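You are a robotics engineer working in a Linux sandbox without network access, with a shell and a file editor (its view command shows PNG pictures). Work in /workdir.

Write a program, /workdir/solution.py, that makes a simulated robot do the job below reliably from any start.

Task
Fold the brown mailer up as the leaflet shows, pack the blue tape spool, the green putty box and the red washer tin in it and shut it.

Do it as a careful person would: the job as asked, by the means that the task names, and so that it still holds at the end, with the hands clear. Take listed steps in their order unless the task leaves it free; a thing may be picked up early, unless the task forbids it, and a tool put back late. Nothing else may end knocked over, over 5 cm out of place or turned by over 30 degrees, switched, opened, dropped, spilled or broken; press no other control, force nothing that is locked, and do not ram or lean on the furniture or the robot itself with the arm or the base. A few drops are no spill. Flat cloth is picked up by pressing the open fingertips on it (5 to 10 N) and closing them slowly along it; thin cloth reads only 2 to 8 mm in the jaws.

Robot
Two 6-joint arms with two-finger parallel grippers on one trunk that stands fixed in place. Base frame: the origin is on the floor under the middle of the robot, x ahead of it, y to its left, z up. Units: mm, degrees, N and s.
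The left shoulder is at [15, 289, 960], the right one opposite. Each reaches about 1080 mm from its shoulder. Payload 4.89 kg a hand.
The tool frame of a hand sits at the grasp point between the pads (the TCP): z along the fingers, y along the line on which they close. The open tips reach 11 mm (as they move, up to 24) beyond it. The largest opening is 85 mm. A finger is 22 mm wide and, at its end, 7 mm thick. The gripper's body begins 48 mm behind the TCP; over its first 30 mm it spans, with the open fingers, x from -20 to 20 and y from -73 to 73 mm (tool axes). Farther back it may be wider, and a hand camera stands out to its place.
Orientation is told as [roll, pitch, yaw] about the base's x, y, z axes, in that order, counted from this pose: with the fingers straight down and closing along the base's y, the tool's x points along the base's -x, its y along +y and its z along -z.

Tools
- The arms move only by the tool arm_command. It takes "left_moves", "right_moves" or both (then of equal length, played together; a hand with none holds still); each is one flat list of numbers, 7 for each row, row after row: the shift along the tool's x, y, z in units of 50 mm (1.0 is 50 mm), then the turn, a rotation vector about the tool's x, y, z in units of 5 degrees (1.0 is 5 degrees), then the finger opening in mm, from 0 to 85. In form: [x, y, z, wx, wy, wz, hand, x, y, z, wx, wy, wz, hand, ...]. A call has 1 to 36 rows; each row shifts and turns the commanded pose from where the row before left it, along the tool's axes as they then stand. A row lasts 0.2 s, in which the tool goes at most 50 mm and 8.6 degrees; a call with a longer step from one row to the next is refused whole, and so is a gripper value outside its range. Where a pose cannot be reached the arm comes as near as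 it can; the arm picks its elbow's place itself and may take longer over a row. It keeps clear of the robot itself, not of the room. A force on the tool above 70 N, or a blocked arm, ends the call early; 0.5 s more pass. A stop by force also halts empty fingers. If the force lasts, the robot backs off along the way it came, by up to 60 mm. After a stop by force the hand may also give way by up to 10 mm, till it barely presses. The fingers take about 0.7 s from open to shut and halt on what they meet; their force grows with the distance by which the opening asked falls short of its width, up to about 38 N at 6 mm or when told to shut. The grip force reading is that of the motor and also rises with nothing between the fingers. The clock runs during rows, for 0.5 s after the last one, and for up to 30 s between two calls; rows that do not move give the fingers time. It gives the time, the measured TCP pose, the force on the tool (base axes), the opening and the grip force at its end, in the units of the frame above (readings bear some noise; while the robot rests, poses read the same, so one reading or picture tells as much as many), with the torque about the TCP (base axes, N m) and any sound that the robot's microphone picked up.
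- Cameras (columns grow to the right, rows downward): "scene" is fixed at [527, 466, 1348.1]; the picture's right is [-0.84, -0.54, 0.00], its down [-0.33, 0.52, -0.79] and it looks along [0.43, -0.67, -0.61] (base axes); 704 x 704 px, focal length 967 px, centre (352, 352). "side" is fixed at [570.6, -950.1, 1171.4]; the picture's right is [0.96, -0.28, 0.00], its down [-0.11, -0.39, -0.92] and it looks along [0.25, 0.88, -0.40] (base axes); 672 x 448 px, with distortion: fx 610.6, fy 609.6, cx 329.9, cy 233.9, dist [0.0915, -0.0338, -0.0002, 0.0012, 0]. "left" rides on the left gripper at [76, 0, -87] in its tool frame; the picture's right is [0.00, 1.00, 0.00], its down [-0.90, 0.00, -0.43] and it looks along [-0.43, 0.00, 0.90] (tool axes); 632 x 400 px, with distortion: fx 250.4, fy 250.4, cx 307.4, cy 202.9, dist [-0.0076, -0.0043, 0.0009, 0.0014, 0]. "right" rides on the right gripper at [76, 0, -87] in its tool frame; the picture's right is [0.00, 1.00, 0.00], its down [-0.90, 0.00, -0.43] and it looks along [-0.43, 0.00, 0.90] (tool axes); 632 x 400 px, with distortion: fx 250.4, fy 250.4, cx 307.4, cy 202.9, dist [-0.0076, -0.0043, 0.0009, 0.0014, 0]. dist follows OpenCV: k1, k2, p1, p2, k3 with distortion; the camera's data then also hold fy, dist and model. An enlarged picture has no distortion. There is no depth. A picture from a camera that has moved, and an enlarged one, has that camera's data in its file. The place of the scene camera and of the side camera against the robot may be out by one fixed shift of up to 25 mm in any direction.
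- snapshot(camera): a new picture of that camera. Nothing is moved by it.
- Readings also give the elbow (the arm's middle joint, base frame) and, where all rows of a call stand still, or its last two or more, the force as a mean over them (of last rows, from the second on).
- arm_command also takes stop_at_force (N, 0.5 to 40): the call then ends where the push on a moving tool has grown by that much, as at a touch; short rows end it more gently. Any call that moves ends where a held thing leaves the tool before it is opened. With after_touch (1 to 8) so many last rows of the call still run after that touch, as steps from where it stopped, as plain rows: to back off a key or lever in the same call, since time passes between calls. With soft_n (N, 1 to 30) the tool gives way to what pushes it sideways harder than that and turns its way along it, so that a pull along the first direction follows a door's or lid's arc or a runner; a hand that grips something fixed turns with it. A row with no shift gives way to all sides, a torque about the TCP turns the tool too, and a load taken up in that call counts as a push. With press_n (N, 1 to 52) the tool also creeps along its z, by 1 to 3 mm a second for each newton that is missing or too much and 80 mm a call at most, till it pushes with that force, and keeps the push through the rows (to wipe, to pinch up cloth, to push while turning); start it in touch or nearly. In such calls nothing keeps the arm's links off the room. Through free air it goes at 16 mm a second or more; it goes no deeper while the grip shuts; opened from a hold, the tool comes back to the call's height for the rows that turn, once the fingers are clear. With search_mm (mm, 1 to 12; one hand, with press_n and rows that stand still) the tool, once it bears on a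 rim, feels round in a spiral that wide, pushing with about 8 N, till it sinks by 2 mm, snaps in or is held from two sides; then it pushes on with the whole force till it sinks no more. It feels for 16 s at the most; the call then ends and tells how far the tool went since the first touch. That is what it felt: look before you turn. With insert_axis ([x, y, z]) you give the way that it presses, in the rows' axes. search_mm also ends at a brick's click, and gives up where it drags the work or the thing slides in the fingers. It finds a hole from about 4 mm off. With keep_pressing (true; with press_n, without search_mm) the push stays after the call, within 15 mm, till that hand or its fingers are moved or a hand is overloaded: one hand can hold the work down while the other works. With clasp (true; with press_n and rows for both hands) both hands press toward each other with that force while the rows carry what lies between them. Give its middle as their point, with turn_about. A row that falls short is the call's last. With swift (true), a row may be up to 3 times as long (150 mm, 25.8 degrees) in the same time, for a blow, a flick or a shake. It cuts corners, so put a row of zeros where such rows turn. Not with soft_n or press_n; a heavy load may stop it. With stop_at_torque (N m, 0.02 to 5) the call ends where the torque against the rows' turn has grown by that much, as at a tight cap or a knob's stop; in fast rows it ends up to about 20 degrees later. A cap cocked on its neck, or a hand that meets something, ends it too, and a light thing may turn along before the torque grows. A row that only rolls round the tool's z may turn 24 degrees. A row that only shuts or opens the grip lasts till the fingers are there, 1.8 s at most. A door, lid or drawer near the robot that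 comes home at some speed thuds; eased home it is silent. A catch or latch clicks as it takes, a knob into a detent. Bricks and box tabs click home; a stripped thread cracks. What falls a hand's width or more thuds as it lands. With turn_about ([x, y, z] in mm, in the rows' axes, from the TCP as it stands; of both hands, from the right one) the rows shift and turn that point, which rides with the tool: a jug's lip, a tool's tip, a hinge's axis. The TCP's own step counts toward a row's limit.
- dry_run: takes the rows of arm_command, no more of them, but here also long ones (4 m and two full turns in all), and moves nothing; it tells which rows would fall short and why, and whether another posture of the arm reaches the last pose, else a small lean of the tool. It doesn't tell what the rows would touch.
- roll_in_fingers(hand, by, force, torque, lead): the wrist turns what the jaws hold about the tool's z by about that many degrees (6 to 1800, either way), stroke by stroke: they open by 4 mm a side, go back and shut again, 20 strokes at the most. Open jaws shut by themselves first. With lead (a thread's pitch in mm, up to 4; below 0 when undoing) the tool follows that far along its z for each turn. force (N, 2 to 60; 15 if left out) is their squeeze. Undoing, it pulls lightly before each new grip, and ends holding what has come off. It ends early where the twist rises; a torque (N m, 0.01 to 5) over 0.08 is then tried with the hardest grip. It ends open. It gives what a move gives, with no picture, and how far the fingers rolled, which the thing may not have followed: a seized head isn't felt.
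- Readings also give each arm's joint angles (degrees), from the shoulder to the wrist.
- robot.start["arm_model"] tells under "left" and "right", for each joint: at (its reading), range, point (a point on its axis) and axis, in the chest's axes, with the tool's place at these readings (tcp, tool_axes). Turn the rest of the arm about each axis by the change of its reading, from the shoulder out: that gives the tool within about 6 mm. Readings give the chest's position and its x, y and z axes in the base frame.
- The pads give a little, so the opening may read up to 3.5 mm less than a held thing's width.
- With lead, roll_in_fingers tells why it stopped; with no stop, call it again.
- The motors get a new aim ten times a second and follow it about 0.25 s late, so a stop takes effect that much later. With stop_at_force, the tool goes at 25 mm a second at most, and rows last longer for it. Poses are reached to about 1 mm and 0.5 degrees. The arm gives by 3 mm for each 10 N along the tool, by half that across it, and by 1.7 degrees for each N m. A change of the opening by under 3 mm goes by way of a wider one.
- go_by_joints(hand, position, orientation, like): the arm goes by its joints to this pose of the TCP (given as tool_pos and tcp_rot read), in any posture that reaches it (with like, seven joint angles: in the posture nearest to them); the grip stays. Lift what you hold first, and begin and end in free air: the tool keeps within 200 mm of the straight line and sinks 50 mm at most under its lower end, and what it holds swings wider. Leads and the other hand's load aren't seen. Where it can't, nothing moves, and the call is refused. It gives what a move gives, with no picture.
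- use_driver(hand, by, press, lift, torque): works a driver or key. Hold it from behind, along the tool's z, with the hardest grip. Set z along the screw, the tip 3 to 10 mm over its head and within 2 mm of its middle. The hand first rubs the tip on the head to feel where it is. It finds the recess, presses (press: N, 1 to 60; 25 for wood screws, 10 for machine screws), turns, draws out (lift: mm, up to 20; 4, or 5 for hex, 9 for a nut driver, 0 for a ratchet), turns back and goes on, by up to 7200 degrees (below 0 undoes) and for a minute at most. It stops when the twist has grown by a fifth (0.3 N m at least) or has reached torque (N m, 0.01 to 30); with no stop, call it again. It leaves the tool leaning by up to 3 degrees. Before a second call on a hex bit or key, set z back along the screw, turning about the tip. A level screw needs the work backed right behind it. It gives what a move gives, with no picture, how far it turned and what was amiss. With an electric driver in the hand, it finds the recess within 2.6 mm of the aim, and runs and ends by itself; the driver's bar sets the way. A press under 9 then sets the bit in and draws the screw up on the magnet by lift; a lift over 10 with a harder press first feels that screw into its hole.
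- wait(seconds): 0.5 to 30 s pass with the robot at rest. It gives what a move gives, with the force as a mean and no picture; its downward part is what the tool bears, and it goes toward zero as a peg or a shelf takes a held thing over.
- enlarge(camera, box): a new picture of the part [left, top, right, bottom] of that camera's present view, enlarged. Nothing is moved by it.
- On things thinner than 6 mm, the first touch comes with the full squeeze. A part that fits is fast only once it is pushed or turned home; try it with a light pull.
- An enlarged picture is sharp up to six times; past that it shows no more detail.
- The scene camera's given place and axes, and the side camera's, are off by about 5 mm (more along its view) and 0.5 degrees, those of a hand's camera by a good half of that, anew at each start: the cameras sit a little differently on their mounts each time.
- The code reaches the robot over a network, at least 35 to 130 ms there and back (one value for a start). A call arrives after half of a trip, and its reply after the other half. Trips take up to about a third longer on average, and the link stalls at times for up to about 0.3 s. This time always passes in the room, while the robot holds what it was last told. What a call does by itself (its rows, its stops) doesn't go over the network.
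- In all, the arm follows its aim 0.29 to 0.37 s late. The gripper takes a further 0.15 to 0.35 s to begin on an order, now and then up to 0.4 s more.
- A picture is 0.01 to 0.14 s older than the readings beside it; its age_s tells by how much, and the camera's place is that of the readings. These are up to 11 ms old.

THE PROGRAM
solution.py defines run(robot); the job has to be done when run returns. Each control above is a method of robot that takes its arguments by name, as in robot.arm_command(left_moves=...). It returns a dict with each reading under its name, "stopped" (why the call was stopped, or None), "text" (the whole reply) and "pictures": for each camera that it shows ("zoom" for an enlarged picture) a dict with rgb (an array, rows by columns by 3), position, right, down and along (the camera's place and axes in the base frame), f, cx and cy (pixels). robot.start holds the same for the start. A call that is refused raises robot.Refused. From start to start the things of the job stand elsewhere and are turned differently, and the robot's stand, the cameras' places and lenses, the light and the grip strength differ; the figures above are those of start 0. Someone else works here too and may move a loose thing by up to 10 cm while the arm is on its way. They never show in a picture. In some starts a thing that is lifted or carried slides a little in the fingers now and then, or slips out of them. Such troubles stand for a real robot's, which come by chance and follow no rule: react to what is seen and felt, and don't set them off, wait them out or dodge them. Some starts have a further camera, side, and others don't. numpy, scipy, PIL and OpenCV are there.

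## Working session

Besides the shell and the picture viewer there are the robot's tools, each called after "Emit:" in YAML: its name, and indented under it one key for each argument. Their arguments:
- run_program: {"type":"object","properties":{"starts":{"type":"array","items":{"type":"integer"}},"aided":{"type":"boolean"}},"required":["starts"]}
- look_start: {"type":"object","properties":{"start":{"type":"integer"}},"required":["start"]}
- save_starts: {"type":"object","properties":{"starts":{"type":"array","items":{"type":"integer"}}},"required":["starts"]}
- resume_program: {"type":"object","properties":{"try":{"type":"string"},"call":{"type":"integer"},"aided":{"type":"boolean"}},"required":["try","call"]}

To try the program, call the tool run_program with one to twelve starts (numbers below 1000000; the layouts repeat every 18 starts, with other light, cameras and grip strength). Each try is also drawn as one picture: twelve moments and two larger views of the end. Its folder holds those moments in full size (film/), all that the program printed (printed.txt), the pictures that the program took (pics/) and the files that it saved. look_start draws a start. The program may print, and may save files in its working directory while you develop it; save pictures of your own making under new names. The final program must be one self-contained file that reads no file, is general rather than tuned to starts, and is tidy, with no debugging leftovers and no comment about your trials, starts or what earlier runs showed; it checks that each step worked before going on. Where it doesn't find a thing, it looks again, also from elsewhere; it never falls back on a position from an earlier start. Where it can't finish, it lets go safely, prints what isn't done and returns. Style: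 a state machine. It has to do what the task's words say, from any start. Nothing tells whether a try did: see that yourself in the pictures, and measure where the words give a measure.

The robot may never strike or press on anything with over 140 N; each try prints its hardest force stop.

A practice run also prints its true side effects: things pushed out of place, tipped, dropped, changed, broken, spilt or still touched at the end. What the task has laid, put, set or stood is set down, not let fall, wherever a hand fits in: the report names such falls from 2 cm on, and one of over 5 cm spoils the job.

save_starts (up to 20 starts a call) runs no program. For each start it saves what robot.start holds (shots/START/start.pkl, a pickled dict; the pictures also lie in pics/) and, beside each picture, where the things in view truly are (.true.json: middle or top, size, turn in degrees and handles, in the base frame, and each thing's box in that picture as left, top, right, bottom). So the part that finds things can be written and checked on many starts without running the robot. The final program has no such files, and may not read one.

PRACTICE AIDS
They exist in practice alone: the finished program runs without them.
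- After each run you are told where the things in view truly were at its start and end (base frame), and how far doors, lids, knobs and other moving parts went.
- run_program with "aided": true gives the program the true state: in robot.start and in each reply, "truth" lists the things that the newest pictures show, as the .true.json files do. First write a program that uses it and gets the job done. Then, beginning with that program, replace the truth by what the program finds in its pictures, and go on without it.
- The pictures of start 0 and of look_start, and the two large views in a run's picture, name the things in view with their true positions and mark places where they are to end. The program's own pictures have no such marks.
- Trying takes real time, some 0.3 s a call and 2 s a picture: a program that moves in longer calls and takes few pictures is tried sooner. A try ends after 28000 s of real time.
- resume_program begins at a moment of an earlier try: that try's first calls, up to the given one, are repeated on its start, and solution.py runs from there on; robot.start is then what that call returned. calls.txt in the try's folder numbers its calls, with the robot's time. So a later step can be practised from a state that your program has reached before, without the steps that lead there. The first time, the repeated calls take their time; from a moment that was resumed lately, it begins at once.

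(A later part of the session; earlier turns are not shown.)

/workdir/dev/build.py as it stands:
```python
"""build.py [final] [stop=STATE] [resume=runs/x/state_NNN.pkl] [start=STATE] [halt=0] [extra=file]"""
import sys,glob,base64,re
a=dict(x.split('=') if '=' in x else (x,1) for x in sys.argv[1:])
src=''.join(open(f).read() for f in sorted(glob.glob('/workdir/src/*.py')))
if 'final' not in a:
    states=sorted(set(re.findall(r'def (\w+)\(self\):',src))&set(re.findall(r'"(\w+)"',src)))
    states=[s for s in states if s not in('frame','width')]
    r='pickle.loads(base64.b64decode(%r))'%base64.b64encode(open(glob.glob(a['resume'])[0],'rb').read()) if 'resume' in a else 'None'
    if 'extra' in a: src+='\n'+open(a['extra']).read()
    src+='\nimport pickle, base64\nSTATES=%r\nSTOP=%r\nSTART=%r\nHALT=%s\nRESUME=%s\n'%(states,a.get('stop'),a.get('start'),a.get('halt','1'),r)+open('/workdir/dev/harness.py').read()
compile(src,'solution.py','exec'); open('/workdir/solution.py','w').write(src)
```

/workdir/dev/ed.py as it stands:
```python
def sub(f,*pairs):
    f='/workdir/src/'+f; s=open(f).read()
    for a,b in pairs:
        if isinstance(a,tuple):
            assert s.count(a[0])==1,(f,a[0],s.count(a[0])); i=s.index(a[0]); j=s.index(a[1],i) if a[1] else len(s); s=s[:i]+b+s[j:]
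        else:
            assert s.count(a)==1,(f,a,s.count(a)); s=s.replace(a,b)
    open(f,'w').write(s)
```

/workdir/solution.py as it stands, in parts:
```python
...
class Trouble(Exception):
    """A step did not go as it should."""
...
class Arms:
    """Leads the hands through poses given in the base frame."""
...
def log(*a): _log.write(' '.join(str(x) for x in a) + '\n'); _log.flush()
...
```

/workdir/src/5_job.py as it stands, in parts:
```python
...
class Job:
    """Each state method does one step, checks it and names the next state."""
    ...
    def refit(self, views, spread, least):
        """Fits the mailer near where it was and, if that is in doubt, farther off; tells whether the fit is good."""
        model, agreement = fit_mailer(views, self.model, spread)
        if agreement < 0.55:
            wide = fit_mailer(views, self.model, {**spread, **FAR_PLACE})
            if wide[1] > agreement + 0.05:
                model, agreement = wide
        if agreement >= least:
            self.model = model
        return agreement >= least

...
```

```bash
cd /workdir; cat src/1_geometry.py src/3_arms.py src/4_poses.py
```

```text
"""Fold the brown mailer, pack the spool, the putty and the tin in it, and shut it.

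Units are mm, degrees and N. The mailer's own frame lies on the table under the middle of
its floor: x runs toward the lid, y to the left, z up. A side is +1 (left) or -1 (right).
"""
import re
from collections import Counter, namedtuple

import cv2
import numpy as np
from scipy.ndimage import map_coordinates
from scipy.optimize import brentq, least_squares
from scipy.spatial.transform import Rotation

LEFT, RIGHT = 1, -1
HAND = {LEFT: "left", RIGHT: "right"}


class Trouble(Exception):
    """A step did not go as it should."""


# ---------------------------------------------------------------- geometry

X, Y, Z = np.eye(3)
DOWN = np.diag([-1.0, 1.0, -1.0])


def vec(*values):
    return np.array(values, float)


def unit(v):
    return v / np.linalg.norm(v)


def cos(angle):
    return np.cos(np.radians(angle))


def sin(angle):
    return np.sin(np.radians(angle))


def wrap(angle, period=360):
    return (angle + period / 2) % period - period / 2


def bearing(v):
    return np.degrees(np.arctan2(v[1], v[0]))


def turn(axis, angle):
    return cv2.Rodrigues(np.radians(angle) * axis)[0]


def axes(z, x):
    """Tool axes with the fingers along z and the camera as near toward x as can be."""
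    z = unit(z)
    x = unit(x - z * (x @ z))
    return np.c_[x, np.cross(z, x), z]


def sweep(start, end, step=7.5):
    return np.linspace(start, end, int(abs(end - start) / step) + 2)


class Pose(namedtuple("Pose", "p R w")):
    """Place and axes of a tool, and the opening of its jaws."""

    def back(self, distance):
        return self._replace(p=self.p - distance * self.R[:, 2])

    def shift(self, x=0, y=0, z=0):
        return self._replace(p=self.p + vec(x, y, z))

    def jaws(self, opening):
        return self._replace(w=opening)


class Frame(namedtuple("Frame", "p R")):
    """A rigid motion; frame * frame and frame * pose compose."""

    def __mul__(self, other):
        return other._replace(p=self.point(other.p), R=self.R @ other.R)

    def point(self, points):
        return points @ self.R.T + self.p

    def local(self, points):
        return (points - self.p) @ self.R


def hinged(pivot, axis, angle):
    R = turn(axis, angle)
    return Frame(pivot - R @ pivot, R)


def tip_length(opening):
    """How far the fingertips stand beyond the tool's origin."""
    return 24.2 - 60 * (1 - np.sqrt(1 - ((opening / 2 - 5) / 60) ** 2))


def tips_at(point, R, opening=0):
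    return Pose(point - tip_length(opening) * R[:, 2], R, opening)


# ---------------------------------------------------------------- the mailer's shape

THICKNESS = 3
Panel = namedtuple("Panel", "parent pivot axis corners")


def strip(x0, x1, y0, y1):
    return [(x0, y0), (x1, y0), (x1, y1), (x0, y1)]


def make_panels():
    """The blank's panels as they lie flat; side panels are keyed (name, side)."""
    flap = [(216.3, 77.5), (250, 77.5), (262, 72), (268, 60)]
    ear = [(57.5, 90), (109.5, 90), (108.5, 116), (94, 140), (60, 140), (57.5, 137)]
    wing = [(114, 82.4), (115, 92), (125, 108), (140, 122), (158, 131), (194, 131), (210, 82.4)]
    inner = [(-51.3, 158.3), (51.3, 158.3), (48, 214), (37, 217), (-37, 217), (-48, 214)]
    panels = {
        "floor": Panel(None, None, None, strip(-54, 54, -93.4, 93.4)),
        "front": Panel("floor", -54 * X, Y, strip(-111.5, -54, -90, 90)),
        "back": Panel("floor", 54 * X, -Y, strip(54, 111.3, -90, 90)),
        "lid": Panel("back", 111.3 * X, -Y, strip(111.3, 216.3, -82.4, 82.4)),
        "flap": Panel("lid", 216.3 * X, -Y, flap + [(x, -y) for x, y in flap[::-1]]),
    }
    for side in HAND:
        for name, parent, crease, corners in (
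                ("front ear", "front", 90, [(-x, y) for x, y in ear]),
                ("back ear", "back", 90, ear),
                ("outer", "floor", 93.4, strip(-55, 55, 93.4, 151.4)),
                ("rim", ("outer", side), 151.4, strip(-51.3, 51.3, 151.4, 158.3)),
                ("inner", ("rim", side), 158.3, inner),
                ("wing", "lid", 82.4, wing)):
            panels[name, side] = Panel(parent, side * crease * Y, side * X,
                                       [(x, side * y) for x, y in corners])
    return panels


def outline_samples(corners, spacing=6):
    """Points along a panel's outline on both of its faces, and the outline's direction."""
    points, directions = [], []
    for a, b in zip(corners, corners[1:] + corners[:1]):
        a, b = vec(*a, 0), vec(*b, 0)
        for share in np.linspace(0, 1, int(np.linalg.norm(b - a) / spacing) + 2)[:-1]:
            points.append(a + share * (b - a))
            directions.append(unit(b - a))
    return np.array([np.array(points) + face * THICKNESS / 2 * Z for face in (-1, 1)]), np.array(directions)


PANELS = make_panels()
SAMPLES = {name: outline_samples(panel.corners) for name, panel in PANELS.items()}
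PANEL_ENDS = np.cumsum([len(directions) for _, directions in SAMPLES.values()])[:-1]


def mailer_frame(model):
    return Frame(vec(model["x"], model["y"], model["table"]), turn(Z, model["yaw"]))


def mailer_outline(model):
    """All outline points (face, point, xyz) and their directions, folded as the model says."""
    frames = {"floor": mailer_frame(model) * Frame(THICKNESS / 2 * Z, np.eye(3))}
    for name, panel in PANELS.items():
        if panel.parent:
            frames[name] = frames[panel.parent] * hinged(panel.pivot, panel.axis, model[name])
    points = [frames[name].point(SAMPLES[name][0]) for name in PANELS]
    directions = [SAMPLES[name][1] @ frames[name].R.T for name in PANELS]
    return np.concatenate(points, axis=1), np.concatenate(directions)


def flat_model(table):
    """What is known of the scene: the mailer's place, its fold angles, the cameras' mounting errors."""
    model = {"x": 0.0, "y": 0.0, "yaw": 0.0, "table": table}
    model.update({name: 0.0 for name in PANELS})
    model.update({("mount", side, i): 0.0 for side in HAND for i in range(6)})
    return model


# ---------------------------------------------------------------- the arms

def between(a, b, share):
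    twist = Rotation.from_matrix(a.R.T @ b.R).as_rotvec(degrees=True)
    return Pose(a.p + share * (b.p - a.p), a.R @ turn(twist, share), a.w + share * (b.w - a.w))


def row(a, b):
    twist = Rotation.from_matrix(a.R.T @ b.R).as_rotvec(degrees=True)
    return [*(a.R.T @ (b.p - a.p) / 50), *(twist / 5), np.clip(b.w, 0, 85)]


def row_arguments(chains):
    return {HAND[side] + "_moves": [float(x) for a, b in zip(chain, chain[1:]) for x in row(a, b)]
            for side, chain in chains.items()}


class Arms:
    """Leads the hands through poses given in the base frame."""

    def __init__(self, robot):
        self.robot = robot
        self.reply = robot.start
        self.clicks = 0
        self.aim = {side: self.measured(side) for side in HAND}

    def reading(self, side, name):
        return np.array(self.reply[f"{HAND[side]}_{name}"], float)

    def width(self, side):
        return float(self.reading(side, "width"))

    def measured(self, side):
        R = Rotation.from_euler("xyz", self.reading(side, "tcp_rot"), degrees=True).as_matrix() @ DOWN
        return Pose(self.reading(side, "tool_pos"), R, self.width(side))

    def settle(self, side):
        """Counts further moves from where the free hand really is."""
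        self.aim[side] = self.aim[side]._replace(p=self.measured(side).p)

    def note(self, reply):
        self.reply = reply
        self.clicks += sum(line.count("click") for line in reply["text"].splitlines() if "heard" in line)

    def wait(self, seconds):
        self.note(self.robot.wait(seconds=seconds))

    def reaches(self, side, poses):
        return "short by" not in self.robot.dry_run(**row_arguments({side: [self.aim[side], *poses]}))["text"]

    def steps(self, ways, step):
        """Cuts the ways of one or both hands into rows that keep time with each other."""
        now = {side: self.aim[side] for side in ways}
        rows = []
        for i in range(max(map(len, ways.values()))):
            goal = {side: way[min(i, len(way) - 1)] for side, way in ways.items()}
            legs = [np.array(row(now[side], goal[side])) for side in ways]
            count = int(max(max(np.linalg.norm(leg[:3]) * 50 / step, np.linalg.norm(leg[3:6]) * 5 / 8) for leg in legs)) + 1
            rows += [{side: between(now[side], goal[side], (k + 1) / count) for side in ways} for k in range(count)]
            now = goal
        return rows

    def move(self, ways, step=40, touch=None, exact=True):
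        """Runs the ways {side: poses}. With touch (N) it ends at a contact and tells whether there was one."""
        rows = self.steps(ways, step)
        options = {"stop_at_force": touch} if touch else {}
        while rows:
            chains = {side: [self.aim[side]] + [poses[side] for poses in rows[:36]] for side in ways}
            self.note(self.robot.arm_command(**row_arguments(chains), **options))
            why = self.reply["stopped"]
            if why:
                number = re.search(r"row (\d+)", why)
                last = min(int(number.group(1)) if number else 36, len(rows), 36)
                for side, chain in chains.items():
                    self.stopped_in(side, chain[last - 1], chain[last], "row's line" in why)
                if "left the tool" in why:
                    rows = self.steps({side: [poses[side] for poses in rows[last - 1:]] for side in ways}, 49)
                    continue
                if touch and "force" in why:
                    return True
                raise Trouble(f"an arm was stopped: {why}")
            self.aim.update({side: chain[-1] for side, chain in chains.items()})
            if "short by" in self.reply["text"]:
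                for side in ways:
                    if np.linalg.norm(row(self.aim[side], self.measured(side))[:6]) > 0.25:
                        self.aim[side] = self.measured(side).jaws(self.aim[side].w)
                if exact:
                    raise Trouble("a pose is out of reach")
            rows = rows[36:]
        return False

    def stopped_in(self, side, start, end, on_line):
        here = self.measured(side).jaws(end.w)
        way = end.p - start.p
        if on_line and np.linalg.norm(way) > 1e-6:
            here = end._replace(p=start.p + way * (way @ (here.p - start.p)) / (way @ way))
        self.aim[side] = here


# ---------------------------------------------------------------- hand poses in the mailer's frame

CAMERA = vec(76, 0, -87)
LID_HINGE = vec(56, 0, 58.8)
LID_LENGTH = 105
OVERHANG = 29
UPRIGHT = 89.5
LEAN = 18
HAND_BALLS = [((0, -50, -80), 28), ((0, 50, -80), 28), ((82, 0, -100), 24), ((0, 0, -120), 56), ((0, 0, -240), 75)]
BOX_BLOCKS = [(vec(-60, -97, 0), vec(60, 97, 62)), (vec(50, -133, 60), vec(68, 133, 218))]


def looking(eye, yaw=0, pitch=10):
    R = turn(Z, yaw) @ turn(Y, pitch) @ DOWN
    return Pose(eye - R @ CAMERA, R, 85)


def lookout(side):
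    return looking(vec(-70, side * 215, 340))


def rolled(side, roll):
    """Fingers down, the wrist leaning out to its own side."""
    return turn(X, -side * roll) @ DOWN


def leaning(lean, yaw=0):
    """Fingers down, the wrist leaning back toward the robot."""
    return turn(Z, yaw) @ turn(Y, -lean) @ DOWN


def front_hold(side, angle, radius=50, offset=45, lean=25):
    """Pinches the front wall from its free edge, at a radius from its crease."""
    flat = Pose(vec(-54 - radius, side * offset, 1.5), axes(vec(cos(lean), -side * sin(lean), 0), side * Y), 0)
    return hinged(vec(-54, 0, 1.5), Y, angle) * flat


def floor_hold(radius=9):
    """Pinches the front wall so deep that the left fingertips reach the floor panel."""
    return front_hold(LEFT, 0, radius, 35, 0)


def way_to_floor_hold():
    """Takes the front wall between wide jaws while the wrist is still high, where the trunk leaves it room."""
    return [Pose(vec(x, 35, z), turn(Y, pitch) @ floor_hold().R, 85) for x, z, pitch in (
        (-125, 150, 90), (-112, 55, 48), (-106, 1.5, 42), (-73, 1.5, 36), (-72, 1.5, 0))]


def tipped(share):
    """Raises the blank's far right corner while its near left corner stays on the table."""
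    pivot = vec(-OVERHANG, 217, 0)
    return hinged(pivot, X, -12 * share) * hinged(pivot, Y, -8 * share)


def back_push(angle):
    """The right fingertips behind the back wall and lid when these stand at an angle."""
    def at(*values):
        return np.interp(angle, [0, 45, 90, 130, 155, 180], values)

    heading = at(0, 5, 35, 45, 45, 45)
    R = turn(Y, -np.clip(angle, 0, 90)) @ axes(vec(-sin(heading), cos(heading), at(0, 0.15, 0.15, 0.05, 0, 0)), Z)
    behind = vec(54 + at(140, 125, 85, 50, 44, 44), -at(80, 80, 80, 50, 30, 30), 1.5 - at(13, 13, 13, 13, 9, 6.5))
    return tips_at(hinged(vec(54, 0, 1.5), -Y, angle).point(behind), R)


def tab_push(side, end, crease, roll, angle):
    """Fingertips behind an ear or a wing that turns about an upright crease; end is -1 at the front."""
    gap = np.interp(angle, [0, 60, 90, 120, 150], [13, 14, 9, 13, 13])
    return tips_at(crease + turn(Z, side * end * angle) @ vec(end * gap, side * 35, 0), rolled(side, roll))


def wall_tip(side, y, z, roll, opening=0):
    """The tip of the inner finger at a point of the box's middle cross-section."""
    R = rolled(side, roll)
    return tips_at(vec(0, side * y, z) + side * opening / 2 * R[:, 1], R, opening)


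def outer_push(side, angle):
    radius = np.interp(angle, [45, 90], [105, 95])
    return wall_tip(side, 93.4 + radius * cos(angle) + 9 * sin(angle), 1.5 + radius * sin(angle) - 9 * cos(angle),
                    np.interp(angle, [15, 90], [50, 30]))


def inner_push(side, angle):
    return wall_tip(side, 92 - 38 * sin(angle) + 9 * cos(angle), 59.5 + 38 * cos(angle) + np.interp(angle, [0, 70], [0, 4]),
                    np.interp(angle, [60, 120], [30, 15]), 46)


def inner_squeeze(side):
    """Closes the inner wall against the outer one, rising a little so that its tabs clear the floor."""
    return [wall_tip(side, *values) for values in (
        (58, 32, 8, 40), (62, 20, 0, 36), (66, 9, 0, 32), (70, 10, 0, 28), (74, 13, 0, 24),
        (78, 15, 0, 20), (82, 16, 0, 15), (85, 16, 0, 11), (87, 16, 0, 6))]


def inner_seat(side):
    """Bears down on the pinched wall and opens on the way, which draws the tabs into their slots."""
    return [wall_tip(side, y, z, 0, opening) for y, z, opening in (
        (87, 12, 6), (87, 9, 6), (87, 9, 6), (87, 9, 6), (85, 8, 10), (83, 7, 14), (81, 7, 18), (81, 7, 18))]


def wall_catch(side):
    """Takes a rolled wall between wide jaws again and raises it, however far it has sprung open."""
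    return [wall_tip(side, *values) for values in (
        (150, 150, 50, 85), (115, 84, 50, 85), (75, 98, 50, 85), (42, 104, 50, 85), (35, 72, 25, 68))]


def wall_hold(side):
    return tips_at(vec(0, side * 90, 25), DOWN)


def corner_hold(side):
    """Pinches a finished side wall from the front, out of the lid's way."""
    return tips_at(vec(-17, side * 90, 44), leaning(40))


def grip_at(foot, size, yaw, spare):
    """Open jaws round a thing that stands on the point foot, the fingertips clear of the ground."""
    tips = foot + turn(Z, yaw) @ vec(2, 0, size[2] - 9)
    return tips_at(tips, leaning(LEAN, yaw), size[1]).jaws(size[1] + spare)


def pad_corner_at(point, lean, yaw):
    """Shut fingers whose lowest corner is just beyond a point."""
    R = leaning(lean, yaw)
    return tips_at(point + turn(Z, yaw) @ (3 * X) - 11 * R[:, 0], R)


def flap_hold(side, angle, offset=15, lean=25):
    crease = LID_HINGE + LID_LENGTH * Z
    upright = Pose(crease + vec(0, side * offset, 36), axes(vec(0, -side * sin(lean), -cos(lean)), side * Y), 0)
    return hinged(crease, -Y, angle) * upright


def on_lid(lid, distance):
    """A point on the lid's outer face, at a distance from the flap's crease."""
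    return hinged(LID_HINGE, -Y, lid).point(LID_HINGE + vec(1.5, -20, LID_LENGTH - distance))


def lid_push(lid, distance, tilt, opening):
    """The right hand with its far finger on the lid and its near finger out over the flap."""
    across = vec(cos(tilt), 0, sin(tilt))
    return tips_at(on_lid(lid, distance) - across * opening / 2, axes(vec(sin(tilt), 0, -cos(tilt)), -Y), opening)


def lid_and_flap(lid, flap, opening):
    """The right hand astride the flap's crease, one fingertip on the lid and one on the flap."""
    crease = LID_HINGE + LID_LENGTH * vec(-sin(lid), -20 / LID_LENGTH, cos(lid))
    on_flap = crease + turn(Y, -lid - flap) @ vec(1.5, 0, 35)
    distance = brentq(lambda d: np.linalg.norm(on_lid(lid, d) - on_flap) - opening, 5, 90)
    span = on_lid(lid, distance) - on_flap
    return lid_push(lid, distance, np.degrees(np.arctan2(span[2], span[0])), opening)
```

```bash
cd /workdir; cat src/2_vision.py
```

```text
# ---------------------------------------------------------------- vision

class View:
    """A picture of a hand camera, with its colours measured against the bare table's."""

    def __init__(self, picture, side, model, white=None):
        self.side = side
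        self.position = np.array(picture["position"], float)
        self.axes = np.array([picture[axis] for axis in ("right", "down", "along")], float).T
        self.focal = vec(picture["f"], picture.get("fy", picture["f"]))
        self.centre = vec(picture["cx"], picture["cy"]) - 0.5
        self.dist = np.array(picture.get("dist", np.zeros(5)), float)
        rgb = cv2.GaussianBlur(picture["rgb"].astype(np.float32), (0, 0), 0.7) + 6
        self.light = rgb.max(axis=2)
        self.white = self.table_colour(np.log(rgb), model) if white is None else white
        red, green, blue = np.moveaxis(np.log(rgb) - self.white, 2, 0)
        self.warmth = (red - blue) / 0.44
        self.brown = np.clip(self.warmth, 0, 1) * (red - green < 0.55)
        self.vote = (2 * self.brown - 1) * (self.light > 60)
        self.tint = {"red": red - np.maximum(green, blue),
                     "green": green - np.maximum(red, blue),
                     "blue": blue - np.maximum(red, green)}

    def table_colour(self, logs, model):
        """The commonest of the cool colours in the middle of the work top."""
        spots = ground_grid((660, 1000), (-400, 250), 6, model["table"])
        colours = np.stack([self.sample(logs[..., i], self.project(spots, model)) for i in range(3)], -1)
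        colours = colours[colours.max(axis=-1) > np.log(70)]
        warmth = colours[:, 0] - colours[:, 2]
        return np.median(colours[abs(warmth - np.percentile(warmth, 25)) < 0.06], axis=0)

    def frame(self, model):
        error = vec(*(model["mount", self.side, i] for i in range(6)))
        return Frame(self.position, self.axes) * Frame(error[:3], turn(error[3:], 1))

    def project(self, points, model):
        local = self.frame(model).local(points)
        x, y = np.moveaxis(np.clip(local[..., :2] / np.maximum(local[..., 2:], 1), -1.8, 1.8), -1, 0)
        k1, k2, p1, p2, k3 = self.dist
        r = x * x + y * y
        gain = 1 + r * (k1 + r * (k2 + r * k3))
        bent = [x * gain + 2 * p1 * x * y + p2 * (r + 2 * x * x),
                y * gain + 2 * p2 * x * y + p1 * (r + 2 * y * y)]
        return np.stack(bent, -1) * self.focal + self.centre

    def ground(self, pixel, height, model):
        """Roughly where the ray through a pixel comes down to a height."""
        frame = self.frame(model)
        ray = frame.R @ vec(*(pixel - self.centre) / self.focal, 1)
        return frame.p + ray * (height - frame.p[2]) / min(ray[2], -1e-3)

    @staticmethod
    def sample(image, pixels):
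        return map_coordinates(image, [pixels[..., 1], pixels[..., 0]], order=1)

    def silhouette(self, pixels):
        mask = np.zeros(self.light.shape, np.uint8)
        for panel in np.split(pixels, PANEL_ENDS, axis=1):
            cv2.fillConvexPoly(mask, cv2.convexHull(np.int32(panel.reshape(-1, 2) * 16)), 1, shift=4)
        return mask

    def edge_matches(self, model, reach):
        """For the points on the mailer's silhouette: face, index, normal, and where the brown really ends."""
        points, directions = mailer_outline(model)
        pixels = self.project(points, model)
        mask = self.silhouette(pixels).astype(np.float32)
        normals = (self.project(points[0] + directions, model) - pixels[0]) @ vec((0, 1), (-1, 0))
        normals /= np.linalg.norm(normals, axis=1, keepdims=True) + 1e-9
        normals *= np.where(self.sample(mask, pixels.mean(axis=0) + 3 * normals) < 0.5, 1, -1)[:, None]
        face = np.argmax((pixels * normals).sum(axis=2), axis=0)
        start = pixels[face, np.arange(len(face))]
        steps = np.arange(-reach - 2, reach + 2.1, 0.5)
        probes = start[:, None] + steps[:, None] * normals[:, None]
        seen = (self.sample(self.light, probes) > 1).all(axis=1)
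        clean = ((self.sample(mask, probes) > 0.5) == (steps < 0))[:, abs(steps) > 1.2].all(axis=1)
        index = np.flatnonzero(seen & clean)
        brown = self.sample(self.brown, probes[index])
        last = np.clip(np.argmax(np.cumsum(brown - 0.5, axis=1), axis=1), 4, len(steps) - 6)
        window = probes[index[:, None], last[:, None] + np.arange(-4, 6)]
        warmth, light = self.sample(self.warmth, window), self.sample(self.light, window)
        inside, outside = warmth[:, :2].mean(axis=1), warmth[:, -2:].mean(axis=1)
        good = (inside > 0.7) & (inside < 1.8) & (outside < 0.4) & (light[:, -1] > 0.45 * light[:, 0])
        share = np.clip((warmth - outside[:, None]) / np.maximum(inside - outside, 0.1)[:, None], 0, 1)
        found = window[:, 0] + (0.5 * share.sum(axis=1) - 0.25)[:, None] * normals[index]
        return face[index][good], index[good], normals[index][good], found[good], len(index)


def ground_grid(x_range, y_range, spacing, height):
    x, y = np.meshgrid(np.arange(*x_range, spacing), np.arange(*y_range, spacing))
    return np.stack([x, y, np.full(x.shape, height)], -1).astype(float)


def search_blank(views, model, spacing=5):
    """The best place and turn for the flat blank anywhere in the views."""
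    grid = ground_grid((300, 1300), (-800, 600), spacing, model["table"] + THICKNESS)
    votes = np.mean([view.sample(view.vote, view.project(grid, model)) for view in views], axis=0)
    half = 310 // spacing
    results = []
    for yaw in range(-180, 180, 5):
        shape = np.zeros((2 * half + 1, 2 * half + 1), np.float32)
        for panel in PANELS.values():
            corners = np.array(panel.corners) @ turn(Z, yaw)[:2, :2].T / spacing + half
            cv2.fillPoly(shape, [np.int32(corners * 16)], 1, shift=4)
        template = 2 * shape - cv2.dilate(shape, np.ones((11, 11)))
        scores = cv2.filter2D(votes.astype(np.float32), -1, template, borderType=cv2.BORDER_CONSTANT)
        _, score, _, (column, row) = cv2.minMaxLoc(scores)
        results.append((score, yaw, *grid[row, column, :2]))
    _, yaw, x, y = max(results)
    return {**model, "x": x, "y": y, "yaw": yaw}


def rough_fit(views, model, spread):
    """Varies one value after the other so that the silhouette covers the most brown."""
    def score(trial):
        points = mailer_outline(trial)[0]
        covered = sum((view.vote * view.silhouette(view.project(points, trial))).sum() for view in views)
        return covered - 20 * sum(((trial[key] - model[key]) / spread[key]) ** 2 for key in spread)

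    best = model
    for width in (2, 1, 0.5):
        for key in spread:
            trials = [{**best, key: best[key] + k * width * spread[key]} for k in np.linspace(-1, 1, 7)]
            best = max(trials, key=score)
    return best


def fine_fit(views, prior, model, spread):
    """Draws the silhouette onto the edges of the brown; gives the model and the share of edge that agrees."""
    keys = list(spread)
    sigma = vec(*spread.values())
    for reach in (8, 6, 4, 3, 3):
        matches = [view.edge_matches(model, reach) for view in views]

        def misses(trial):
            points = mailer_outline(trial)[0]
            return np.concatenate([((found - view.project(points[face, index], trial)) * normals).sum(axis=1)
                                   for view, (face, index, normals, found, _) in zip(views, matches)])

        miss = misses(model)
        slopes = np.array([(miss - misses({**model, key: model[key] + 0.05})) / 0.05 for key in keys]).T * sigma
        gone = vec(*(model[key] - prior[key] for key in keys)) / sigma
        step = np.zeros(len(keys))
        for _ in range(6):
            weighted = slopes.T / (1 + ((miss - slopes @ step) / (reach / 4)) ** 2) ** 2 / 4
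            step = np.linalg.solve(weighted @ slopes + np.eye(len(keys)), weighted @ miss - gone)
        model = {**model, **{key: model[key] + change for key, change in zip(keys, step * sigma)}}
    return model, np.sum(abs(miss - slopes @ step) < 1.5) / max(sum(match[-1] for match in matches), 50)


def fit_mailer(views, model, spread):
    return fine_fit(views, model, rough_fit(views, model, spread), spread)


Thing = namedtuple("Thing", "name colour tint tint_on_card pale_rim size slot")
Sighting = namedtuple("Sighting", "misfit p yaw size")

THINGS = (Thing("blue tape spool", "blue", 0.25, 0.08, True, (52, 52, 16), (21, 17)),
          Thing("green putty box", "green", 0.18, 0.05, False, (85, 30, 18), (3, -28)),
          Thing("red washer tin", "red", 0.5, 0.5, False, (46, 46, 16), (-17, 0)))
BOX_CELLS = ground_grid((-50, 52), (-84, 85), 1, 19)
KEPT_CLEAR = (BOX_CELLS[..., 0] < -45) | (abs(BOX_CELLS[..., 1]) > 79)
RING = np.array([(cos(a), sin(a)) for a in range(0, 360, 15)])


def resting_shapes(thing):
    """The ways a thing can show: how unusual that is, its size as it lies, and points that span its colour."""
    length, width, height = thing.size
    if length == width:
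        flat = np.array([(*rim * width / 2, z) for z in (-height / 2, height / 2) for rim in RING])
    else:
        flat = np.array([(x, y, z) for z in (-height, height) for x in (-length, length) for y in (-width, width)]) / 2
    shapes = [(0, thing.size, flat), (0.3, (length, height, width), flat[:, [0, 2, 1]])]
    if thing.pale_rim:
        shapes.append((0, thing.size, flat[flat[:, 2] > 0]))
    return shapes


def sightings(view, thing, model):
    """Patches of the thing's colour that have its size and shape, the best first."""
    mask = np.uint8((view.tint[thing.colour] > thing.tint) & (view.light > 30))
    mask = cv2.morphologyEx(mask, cv2.MORPH_CLOSE, np.ones((3, 3)))
    found = []
    for contour in cv2.findContours(mask, cv2.RETR_EXTERNAL, cv2.CHAIN_APPROX_NONE)[0]:
        pixels = contour[:, 0].astype(float)
        guess = view.ground(pixels.mean(axis=0), model["table"] + 10, model)
        scale = np.linalg.norm(guess - view.position) / view.focal[0]
        if not (30 < np.ptp(pixels, axis=0).max() * scale < 140 and scale < 3):
            continue
        extent = (pixels @ RING.T).max(axis=0) + 0.3
        for oddness, size, shape in resting_shapes(thing):
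            def misses(values):
                place = Frame(vec(*values[:2], model["table"] + size[2] / 2), turn(Z, values[2]))
                miss = (view.project(place.point(shape), model) @ RING.T).max(axis=0) - extent
                return (miss - np.clip(miss.mean(), -0.8, 0.8)) * scale

            best = min((least_squares(misses, [*guess[:2], yaw], max_nfev=15) for yaw in (5, 65, 125)),
                       key=lambda result: result.cost)
            misfit = np.sqrt(np.mean(best.fun ** 2)) / (1.5 + scale) + oddness
            if misfit < 1:
                found.append(Sighting(misfit, vec(*best.x[:2], model["table"]), best.x[2], size))
    return sorted(found, key=lambda sighting: sighting.misfit)


def contents(view, model):
    """For each thing that shows in the open box, which of the box's cells it covers."""
    pixels = view.project(mailer_frame(model).point(BOX_CELLS), model)
    found = {}
    for thing in THINGS:
        mask = np.uint8(view.sample(view.tint[thing.colour], pixels) > thing.tint_on_card)
        mask = cv2.morphologyEx(mask, cv2.MORPH_OPEN, np.ones((3, 3)))
        if mask.sum() > 150:
            found[thing.name] = cv2.fillConvexPoly(mask, cv2.convexHull(cv2.findNonZero(mask)), 1) > 0
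    return found


def union(masks):
    return np.any([np.zeros_like(KEPT_CLEAR), *masks.values()], axis=0)


def footprint(size, x, y, margin=2):
    """The box's cells that a thing would cover at a spot."""
    along, across, _ = np.moveaxis(abs(BOX_CELLS - (x, y, 0)), 2, 0)
    if size[0] == size[1]:
        return np.hypot(along, across) < size[0] / 2 + margin
    return (along < size[0] / 2 + margin) & (across < size[1] / 2 + margin)
```

```bash
cd /workdir; grep -E "^ fit" runs/056_start71/log.txt | cut -c1-170 | head -20; echo; cat runs/05[01]_*/log.txt runs/045_*/log.txt | grep -E "^ fit" | awk '{print $4}' | sort | uniq -c | head -30 | tr '\n' ' '
```

```text
 fit 343 lr q0.04 x=678.3 y=-164.3 yaw=0.3 front=85.9 back=86.9 lid=-4.1 flap=51.3 err [ 10.3 -24.3  12.3]
 fit 343 lr q0.07 x=700.2 y=-138.4 yaw=16.7 front=86.0 back=87.0 lid=13.3 flap=34.8 err [32.2  1.6 28.7]
 fit 346 lrlr q0.04 x=679.1 y=-164.3 yaw=-0.4 front=86.0 back=87.0 lid=-0.1 flap=35.6 err [ 11.1 -24.3  11.6]
 fit 346 lrlr q0.12 x=685.6 y=-140.1 yaw=4.3 front=86.0 back=86.9 lid=0.9 flap=38.7 err [17.6 -0.1 16.3]
 fit 349 lr q0.10 x=678.5 y=-165.4 yaw=-0.3 front=86.0 back=87.0 lid=17.5 flap=10.7 err [ 10.5 -25.4  11.7]
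 fit 349 lr q0.27 x=709.9 y=-151.6 yaw=-19.8 front=86.0 back=87.0 lid=17.7 flap=-15.2 err [ 41.9 -11.6  -7.8]
 fit 352 lrlr q0.04 x=677.8 y=-159.7 yaw=-1.8 front=86.0 back=87.1 lid=-4.8 flap=32.9 err [  9.8 -19.7  10.2]
 fit 352 lrlr q0.15 x=714.6 y=-157.8 yaw=-28.6 front=86.0 back=87.0 lid=14.7 flap=48.5 err [ 46.6 -17.8 -16.6]
 fit 355 lr q0.10 x=678.7 y=-165.1 yaw=-0.6 front=86.0 back=87.0 lid=17.0 flap=-12.4 err [ 10.7 -25.1  11.4]
 fit 355 lr q0.26 x=700.9 y=-147.3 yaw=-11.8 front=86.0 back=87.0 lid=18.5 flap=45.0 err [32.9 -7.3  0.2]
 fit 358 lrlr q0.04 x=679.2 y=-160.2 yaw=-1.2 front=86.0 back=87.1 lid=-3.8 flap=35.6 err [ 11.2 -20.2  10.8]
 fit 358 lrlr q0.26 x=699.4 y=-146.7 yaw=-11.7 front=86.0 back=87.0 lid=7.4 flap=45.2 err [31.4 -6.7  0.3]
 fit 368 lr q0.02 x=700.2 y=-146.9 yaw=-11.8 front=86.0 back=87.0 lid=34.1 flap=45.9 err [-56.8 -75.9 -60.8]
 fit 368 lr q0.06 x=736.8 y=-75.9 yaw=5.0 front=86.0 back=86.9 lid=5.1 flap=45.1 err [-20.2  -4.9 -44. ]
 fit 371 lrlr q0.08 x=693.4 y=-143.4 yaw=-10.4 front=85.8 back=87.0 lid=10.5 flap=16.2 err [-63.6 -72.4 -59.4]
 fit 371 lrlr q0.08 x=745.9 y=-71.3 yaw=13.7 front=86.0 back=87.0 lid=11.9 flap=42.9 err [-11.1  -0.3 -35.3]
 fit 374 lr q0.02 x=699.9 y=-146.8 yaw=-11.7 front=86.0 back=87.0 lid=33.7 flap=45.6 err [-57.1 -75.8 -60.7]
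 fit 374 lr q0.12 x=737.6 y=-77.5 yaw=9.7 front=86.0 back=87.0 lid=8.5 flap=45.0 err [-19.4  -6.5 -39.3]
 fit 377 lrlr q0.10 x=693.9 y=-142.8 yaw=-9.9 front=85.8 back=86.9 lid=11.1 flap=16.1 err [-63.1 -71.8 -58.9]
 fit 377 lrlr q0.09 x=739.6 y=-76.5 yaw=11.3 front=86.0 back=86.9 lid=8.6 flap=28.9 err [-17.4  -5.5 -37.7]

      1 q0.14       1 q0.19       1 q0.21       3 q0.22       1 q0.23       1 q0.26       2 q0.28       4 q0.29       2 q0.30       6 q0.31       6 q0.32      10 q0.33      11 q0.34       7 q0.35       7 q0.36       8 q0.37       5 q0.38       5 q0.39       7 q0.40       6 q0.41       2 q0.42      10 q0.43      11 q0.44      12 q0.45       8 q0.46       8 q0.47      12 q0.48       6 q0.49      13 q0.50      13 q0.51 
```

```bash
cd /workdir/dev; cat > /tmp/e.py <<'EOF'
from ed import sub
sub('5_job.py',("if wide[1] > agreement + 0.05:","if wide[1] > max(agreement + 0.05, 0.3):"))
EOF
PYTHONPATH=.:$PYTHONPATH python3 /tmp/e.py
cat > x_f.py <<'EOF'
_n = Counter(); _state = [None]
def _kind(): return int(round(JOB.robot.start['left_tool_pos'][0] * 10)) % 6
_flap = Job.flap
def _flap2(self):
    _state[0] = 'flap'; log('KIND', _kind())
    try: return _flap(self)
    finally: _state[0] = None
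Job.flap = _flap2
_wait = Arms.wait
def _wait2(self, seconds):
    if _state[0] == 'flap' and _kind() == 0 and not _n['f']:
        _n['f'] = 1; raise Trouble("injected in flap")
    return _wait(self, seconds)
Arms.wait = _wait2
_laf = lid_and_flap
def lid_and_flap(lid, flap, opening):
    if not _n['l'] and (_kind() == 1 and lid > 64 or _kind() == 2 and flap > 100):
        _n['l'] = 1; raise Trouble("injected in shut")
    return _laf(lid, flap, opening)
EOF
cd ..; python3 dev/build.py halt=0 extra=dev/x_f.py; grep -n "def flap(self)" solution.py; grep -n "^STATES" solution.py
```

```text
1296:    def flap(self):
1381:STATES=['back_wall', 'calibrate', 'draw_in', 'feel_edge', 'flap', 'front_wall', 'left_ears', 'left_wall', 'make_room', 'pack', 'pick', 'place_blank', 'put_in', 'recover', 'right_ears', 'right_wall', 'shut', 'slide_back', 'survey', 'take_floor', 'wings']
```

Emit:
run_program:
  starts: [100,101,102,103,104,105,106,107,108,109,110,111]
  aided: true

```text
start 100: the program ran to its end; ended at 558 s after 268 calls; force stops 0; side effects: kit box lid is still touched; kit box left side is still touched; kit box left inner is still touched; picture: runs/057_start100/film.png
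truly, at the start (base frame, mm): brown mailer middle [717.0, -97.0, 721.0], turned -91.0 degrees; blue tape spool middle [913.0, 81.0, 728.0], turned -70.0 degrees; brown mailer inside top [721.0, -97.0, 723.0], turned -91.0 degrees; green putty box middle [876.0, -390.0, 729.0], turned 166.0 degrees; red washer tin middle [888.0, 267.0, 728.0], turned 99.0 degrees; brown mailer left front ear middle [638.0, 18.0, 721.0], turned to -0.0 degrees (shut 90.0, open 0.0); brown mailer left inner wall middle [721.0, 90.0, 721.0], turned to 0.0 degrees (shut 90.0, open 0.0); brown mailer left wall top middle [720.0, 58.0, 721.0], turned to 0.0 degrees (shut 90.0, open 0.0); brown mailer left outer wall middle [719.0, 26.0, 721.0], turned to -0.0 degrees (shut 90.0, open 0.0); brown mailer right inner wall middle [713.0, -283.0, 721.0], turned to 0.0 degrees (shut 90.0, open 0.0); brown mailer right wall top middle [714.0, -252.0, 721.0], turned to 0.0 degrees (shut 90.0, open 0.0); brown mailer right front ear middle [633.0, -209.0, 721.0], turned to -0.0 degrees (shut 90.0, open 0.0); brown mailer right outer wall middle [714.0, -219.0, 721.0], turned to -0.0 degrees (shut 90.0, open 0.0); brown mailer front wall middle [634.0, -95.0, 721.0], turned to -0.0 degrees (shut 90.0, open 0.0); brown mailer left back ear middle [801.0, 15.0, 721.0], turned to 0.0 degrees (shut 90.0, open 0.0); brown mailer right back ear middle [796.0, -212.0, 721.0], turned to 0.0 degrees (shut 90.0, open 0.0)
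truly, at the end (base frame, mm): brown mailer middle [687.0, -168.0, 722.0], turned -91.0 degrees; blue tape spool middle [713.0, -130.0, 731.0], turned -53.0 degrees; brown mailer inside top [691.0, -168.0, 723.0], turned -91.0 degrees; green putty box middle [687.0, -199.0, 732.0], turned 179.0 degrees; red washer tin middle [673.0, -189.0, 749.0], turned 108.0 degrees; brown mailer left front ear middle [655.0, -77.0, 751.0], turned to 89.5 degrees (shut 90.0, open 0.0); brown mailer tuck flap middle [662.0, -168.0, 875.0], turned to 50.6 degrees (shut 90.0, open 0.0); brown mailer left wall top middle [688.0, -78.0, 780.0], turned to 87.5 degrees (shut 90.0, open 0.0); brown mailer left inner wall middle [687.0, -81.0, 751.0], turned to 93.0 degrees (shut 90.0, open 0.0); brown mailer left outer wall middle [688.0, -75.0, 751.0], turned to 90.0 degrees (shut 90.0, open 0.0); brown mailer left lid wing middle [695.0, -85.0, 815.0], turned to 87.5 degrees (shut 90.0, open 0.0); brown mailer lid middle [713.0, -168.0, 825.0], turned to 28.3 degrees (shut 90.0, open 0.0); brown mailer left back ear middle [717.0, -78.0, 749.0], turned to 89.5 degrees (shut 90.0, open 0.0); brown mailer right lid wing middle [694.0, -250.0, 815.0], turned to 89.9 degrees (shut 90.0, open 0.0); brown mailer front wall middle [630.0, -167.0, 750.0], turned to 84.9 degrees (shut 90.0, open 0.0); brown mailer right wall top middle [685.0, -258.0, 779.0], turned to 91.8 degrees (shut 90.0, open 0.0)
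truly, parts that move: brown mailer left front ear turns from 90 (shut) to 0 (open) degrees: -0 at the start, -0 to 155.4 on the way, 89.5 at the end; brown mailer left inner wall turns from 90 (shut) to 0 (open) degrees: 0 at the start, 0 to 102.9 on the way, 93 at the end; brown mailer left wall top turns from 90 (shut) to 0 (open) degrees: 0 at the start, -0.1 to 99.5 on the way, 87.5 at the end; brown mailer left outer wall turns from 90 (shut) to 0 (open) degrees: -0 at the start, -0 to 90.4 on the way, 90 at the end; brown mailer right inner wall turns from 90 (shut) to 0 (open) degrees: 0 at the start, 0 to 100.9 on the way, 87.1 at the end; brown mailer right wall top turns from 90 (shut) to 0 (open) degrees: 0 at the start, -0.2 to 98.3 on the way, 91.8 at the end; brown mailer right front ear turns from 90 (shut) to 0 (open) degrees: -0 at the start, -0 to 157.4 on the way, 89.4 at the end; brown mailer right outer wall turns from 90 (shut) to 0 (open) degrees: -0 at the start, -0 to 90.4 on the way, 89.5 at the end

start 101: the program ran to its end; ended at 607 s after 297 calls; force stops 0; side effects: kit box flap is still touched; kit box left side is still touched; kit box left inner is still touched; picture: runs/057_start101/film.png
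truly, at the start (base frame, mm): brown mailer middle [754.0, -132.0, 721.0], turned -90.0 degrees; blue tape spool middle [941.0, 178.0, 728.0], turned -83.0 degrees; brown mailer inside top [758.0, -132.0, 723.0], turned -90.0 degrees; green putty box middle [895.0, -365.0, 729.0], turned -50.0 degrees; red washer tin middle [926.0, 70.0, 728.0], turned 70.0 degrees; brown mailer right front ear middle [671.0, -245.0, 721.0], turned to -0.0 degrees (shut 90.0, open 0.0); brown mailer right wall top middle [752.0, -287.0, 721.0], turned to 0.0 degrees (shut 90.0, open 0.0); brown mailer right outer wall middle [753.0, -255.0, 721.0], turned to -0.0 degrees (shut 90.0, open 0.0); brown mailer right inner wall middle [752.0, -319.0, 721.0], turned to 0.0 degrees (shut 90.0, open 0.0); brown mailer front wall middle [671.0, -131.0, 721.0], turned to 0.0 degrees (shut 90.0, open 0.0); brown mailer right back ear middle [834.0, -246.0, 721.0], turned to 0.0 degrees (shut 90.0, open 0.0); brown mailer back wall middle [837.0, -133.0, 721.0], turned to -0.0 degrees (shut 90.0, open 0.0); brown mailer left front ear middle [673.0, -18.0, 721.0], turned to -0.0 degrees (shut 90.0, open 0.0); brown mailer left outer wall middle [754.0, -10.0, 721.0], turned to -0.0 degrees (shut 90.0, open 0.0); brown mailer right lid wing middle [918.0, -236.0, 721.0], turned to 0.0 degrees (shut 90.0, open 0.0); brown mailer left wall top middle [755.0, 23.0, 721.0], turned to 0.0 degrees (shut 90.0, open 0.0)
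truly, at the end (base frame, mm): brown mailer middle [698.0, -172.0, 722.0], turned -91.0 degrees; blue tape spool middle [724.0, -130.0, 731.0], turned -69.0 degrees; brown mailer inside top [702.0, -173.0, 723.0], turned -91.0 degrees; green putty box middle [698.0, -229.0, 732.0], turned 1.0 degrees; red washer tin middle [677.0, -174.0, 731.0], turned 91.0 degrees; brown mailer left front ear middle [665.0, -82.0, 752.0], turned to 89.5 degrees (shut 90.0, open 0.0); brown mailer left wall top middle [699.0, -82.0, 780.0], turned to 83.3 degrees (shut 90.0, open 0.0); brown mailer tuck flap middle [744.0, -173.0, 887.0], turned to 89.8 degrees (shut 90.0, open 0.0); brown mailer left inner wall middle [699.0, -86.0, 752.0], turned to 97.2 degrees (shut 90.0, open 0.0); brown mailer left outer wall middle [699.0, -79.0, 751.0], turned to 89.7 degrees (shut 90.0, open 0.0); brown mailer right lid wing middle [740.0, -256.0, 835.0], turned to 87.8 degrees (shut 90.0, open 0.0); brown mailer left back ear middle [731.0, -83.0, 751.0], turned to 89.5 degrees (shut 90.0, open 0.0); brown mailer lid middle [762.0, -173.0, 831.0], turned to -3.9 degrees (shut 90.0, open 0.0); brown mailer left lid wing middle [742.0, -90.0, 835.0], turned to 87.8 degrees (shut 90.0, open 0.0); brown mailer front wall middle [640.0, -172.0, 750.0], turned to 83.1 degrees (shut 90.0, open 0.0); brown mailer right wall top middle [697.0, -263.0, 780.0], turned to 81.7 degrees (shut 90.0, open 0.0)
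truly, parts that move: brown mailer right front ear turns from 90 (shut) to 0 (open) degrees: -0 at the start, -0 to 148.9 on the way, 89.4 at the end; brown mailer right wall top turns from 90 (shut) to 0 (open) degrees: 0 at the start, -0.2 to 89.7 on the way, 81.7 at the end; brown mailer right outer wall turns from 90 (shut) to 0 (open) degrees: -0 at the start, -0 to 90.4 on the way, 89.5 at the end; brown mailer right inner wall turns from 90 (shut) to 0 (open) degrees: 0 at the start, 0 to 109.4 on the way, 97.5 at the end; brown mailer front wall turns from 90 (shut) to 0 (open) degrees: 0 at the start, -0.4 to 89.2 on the way, 83.1 at the end; brown mailer right back ear turns from 90 (shut) to 0 (open) degrees: 0 at the start, -33.3 to 151.4 on the way, 89.4 at the end; brown mailer back wall turns from 90 (shut) to 0 (open) degrees: -0 at the start, -0.5 to 149.8 on the way, 86.4 at the end; brown mailer left front ear turns from 90 (shut) to 0 (open) degrees: -0 at the start, -0 to 154 on the way, 89.5 at the end

start 102: the program ran to its end; ended at 606 s after 297 calls; force stops 0; side effects: kit box lid is still touched; kit box left side is still touched; kit box left inner is still touched; picture: runs/057_start102/film.png
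truly, at the start (base frame, mm): brown mailer middle [689.0, -134.0, 721.0], turned -107.0 degrees; blue tape spool middle [723.0, 144.0, 728.0], turned -110.0 degrees; brown mailer inside top [692.0, -135.0, 723.0], turned -107.0 degrees; green putty box middle [1037.0, -410.0, 729.0], turned 0.0 degrees; red washer tin middle [880.0, 64.0, 728.0], turned 29.0 degrees; brown mailer right front ear middle [577.0, -218.0, 721.0], turned to -0.0 degrees (shut 90.0, open 0.0); brown mailer right inner wall middle [633.0, -312.0, 721.0], turned to 0.0 degrees (shut 90.0, open 0.0); brown mailer right wall top middle [642.0, -281.0, 721.0], turned to 0.0 degrees (shut 90.0, open 0.0); yellow screen middle [737.0, 355.0, 741.0], turned -90.0 degrees; brown mailer right outer wall middle [652.0, -251.0, 721.0], turned to -0.0 degrees (shut 90.0, open 0.0); brown mailer left inner wall middle [744.0, 44.0, 721.0], turned to 0.0 degrees (shut 90.0, open 0.0); yellow screen middle [795.0, 355.0, 741.0], turned -90.0 degrees; brown mailer left wall top middle [735.0, 14.0, 721.0], turned to 0.0 degrees (shut 90.0, open 0.0); screen board middle [795.0, 355.0, 729.0], turned -90.0 degrees; brown mailer left front ear middle [645.0, -1.0, 721.0], turned to -0.0 degrees (shut 90.0, open 0.0); yellow screen middle [853.0, 355.0, 741.0], turned -90.0 degrees
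truly, at the end (base frame, mm): brown mailer middle [682.0, -171.0, 721.0], turned -91.0 degrees; blue tape spool middle [704.0, -129.0, 731.0], turned -88.0 degrees; brown mailer inside top [686.0, -171.0, 723.0], turned -91.0 degrees; green putty box middle [680.0, -228.0, 732.0], turned 0.0 degrees; red washer tin middle [678.0, -176.0, 731.0], turned 50.0 degrees; brown mailer left front ear middle [650.0, -80.0, 752.0], turned to 89.4 degrees (shut 90.0, open 0.0); brown mailer tuck flap middle [658.0, -171.0, 876.0], turned to 49.2 degrees (shut 90.0, open 0.0); brown mailer left wall top middle [684.0, -81.0, 780.0], turned to 85.7 degrees (shut 90.0, open 0.0); brown mailer left inner wall middle [684.0, -84.0, 752.0], turned to 94.7 degrees (shut 90.0, open 0.0); brown mailer left outer wall middle [684.0, -78.0, 751.0], turned to 89.6 degrees (shut 90.0, open 0.0); brown mailer left lid wing middle [692.0, -91.0, 815.0], turned to 93.0 degrees (shut 90.0, open 0.0); brown mailer lid middle [709.0, -172.0, 825.0], turned to 28.0 degrees (shut 90.0, open 0.0); brown mailer left back ear middle [714.0, -82.0, 749.0], turned to 89.5 degrees (shut 90.0, open 0.0); brown mailer right lid wing middle [688.0, -254.0, 815.0], turned to 89.3 degrees (shut 90.0, open 0.0); brown mailer front wall middle [625.0, -170.0, 750.0], turned to 83.3 degrees (shut 90.0, open 0.0); brown mailer right wall top middle [680.0, -261.0, 780.0], turned to 84.7 degrees (shut 90.0, open 0.0)
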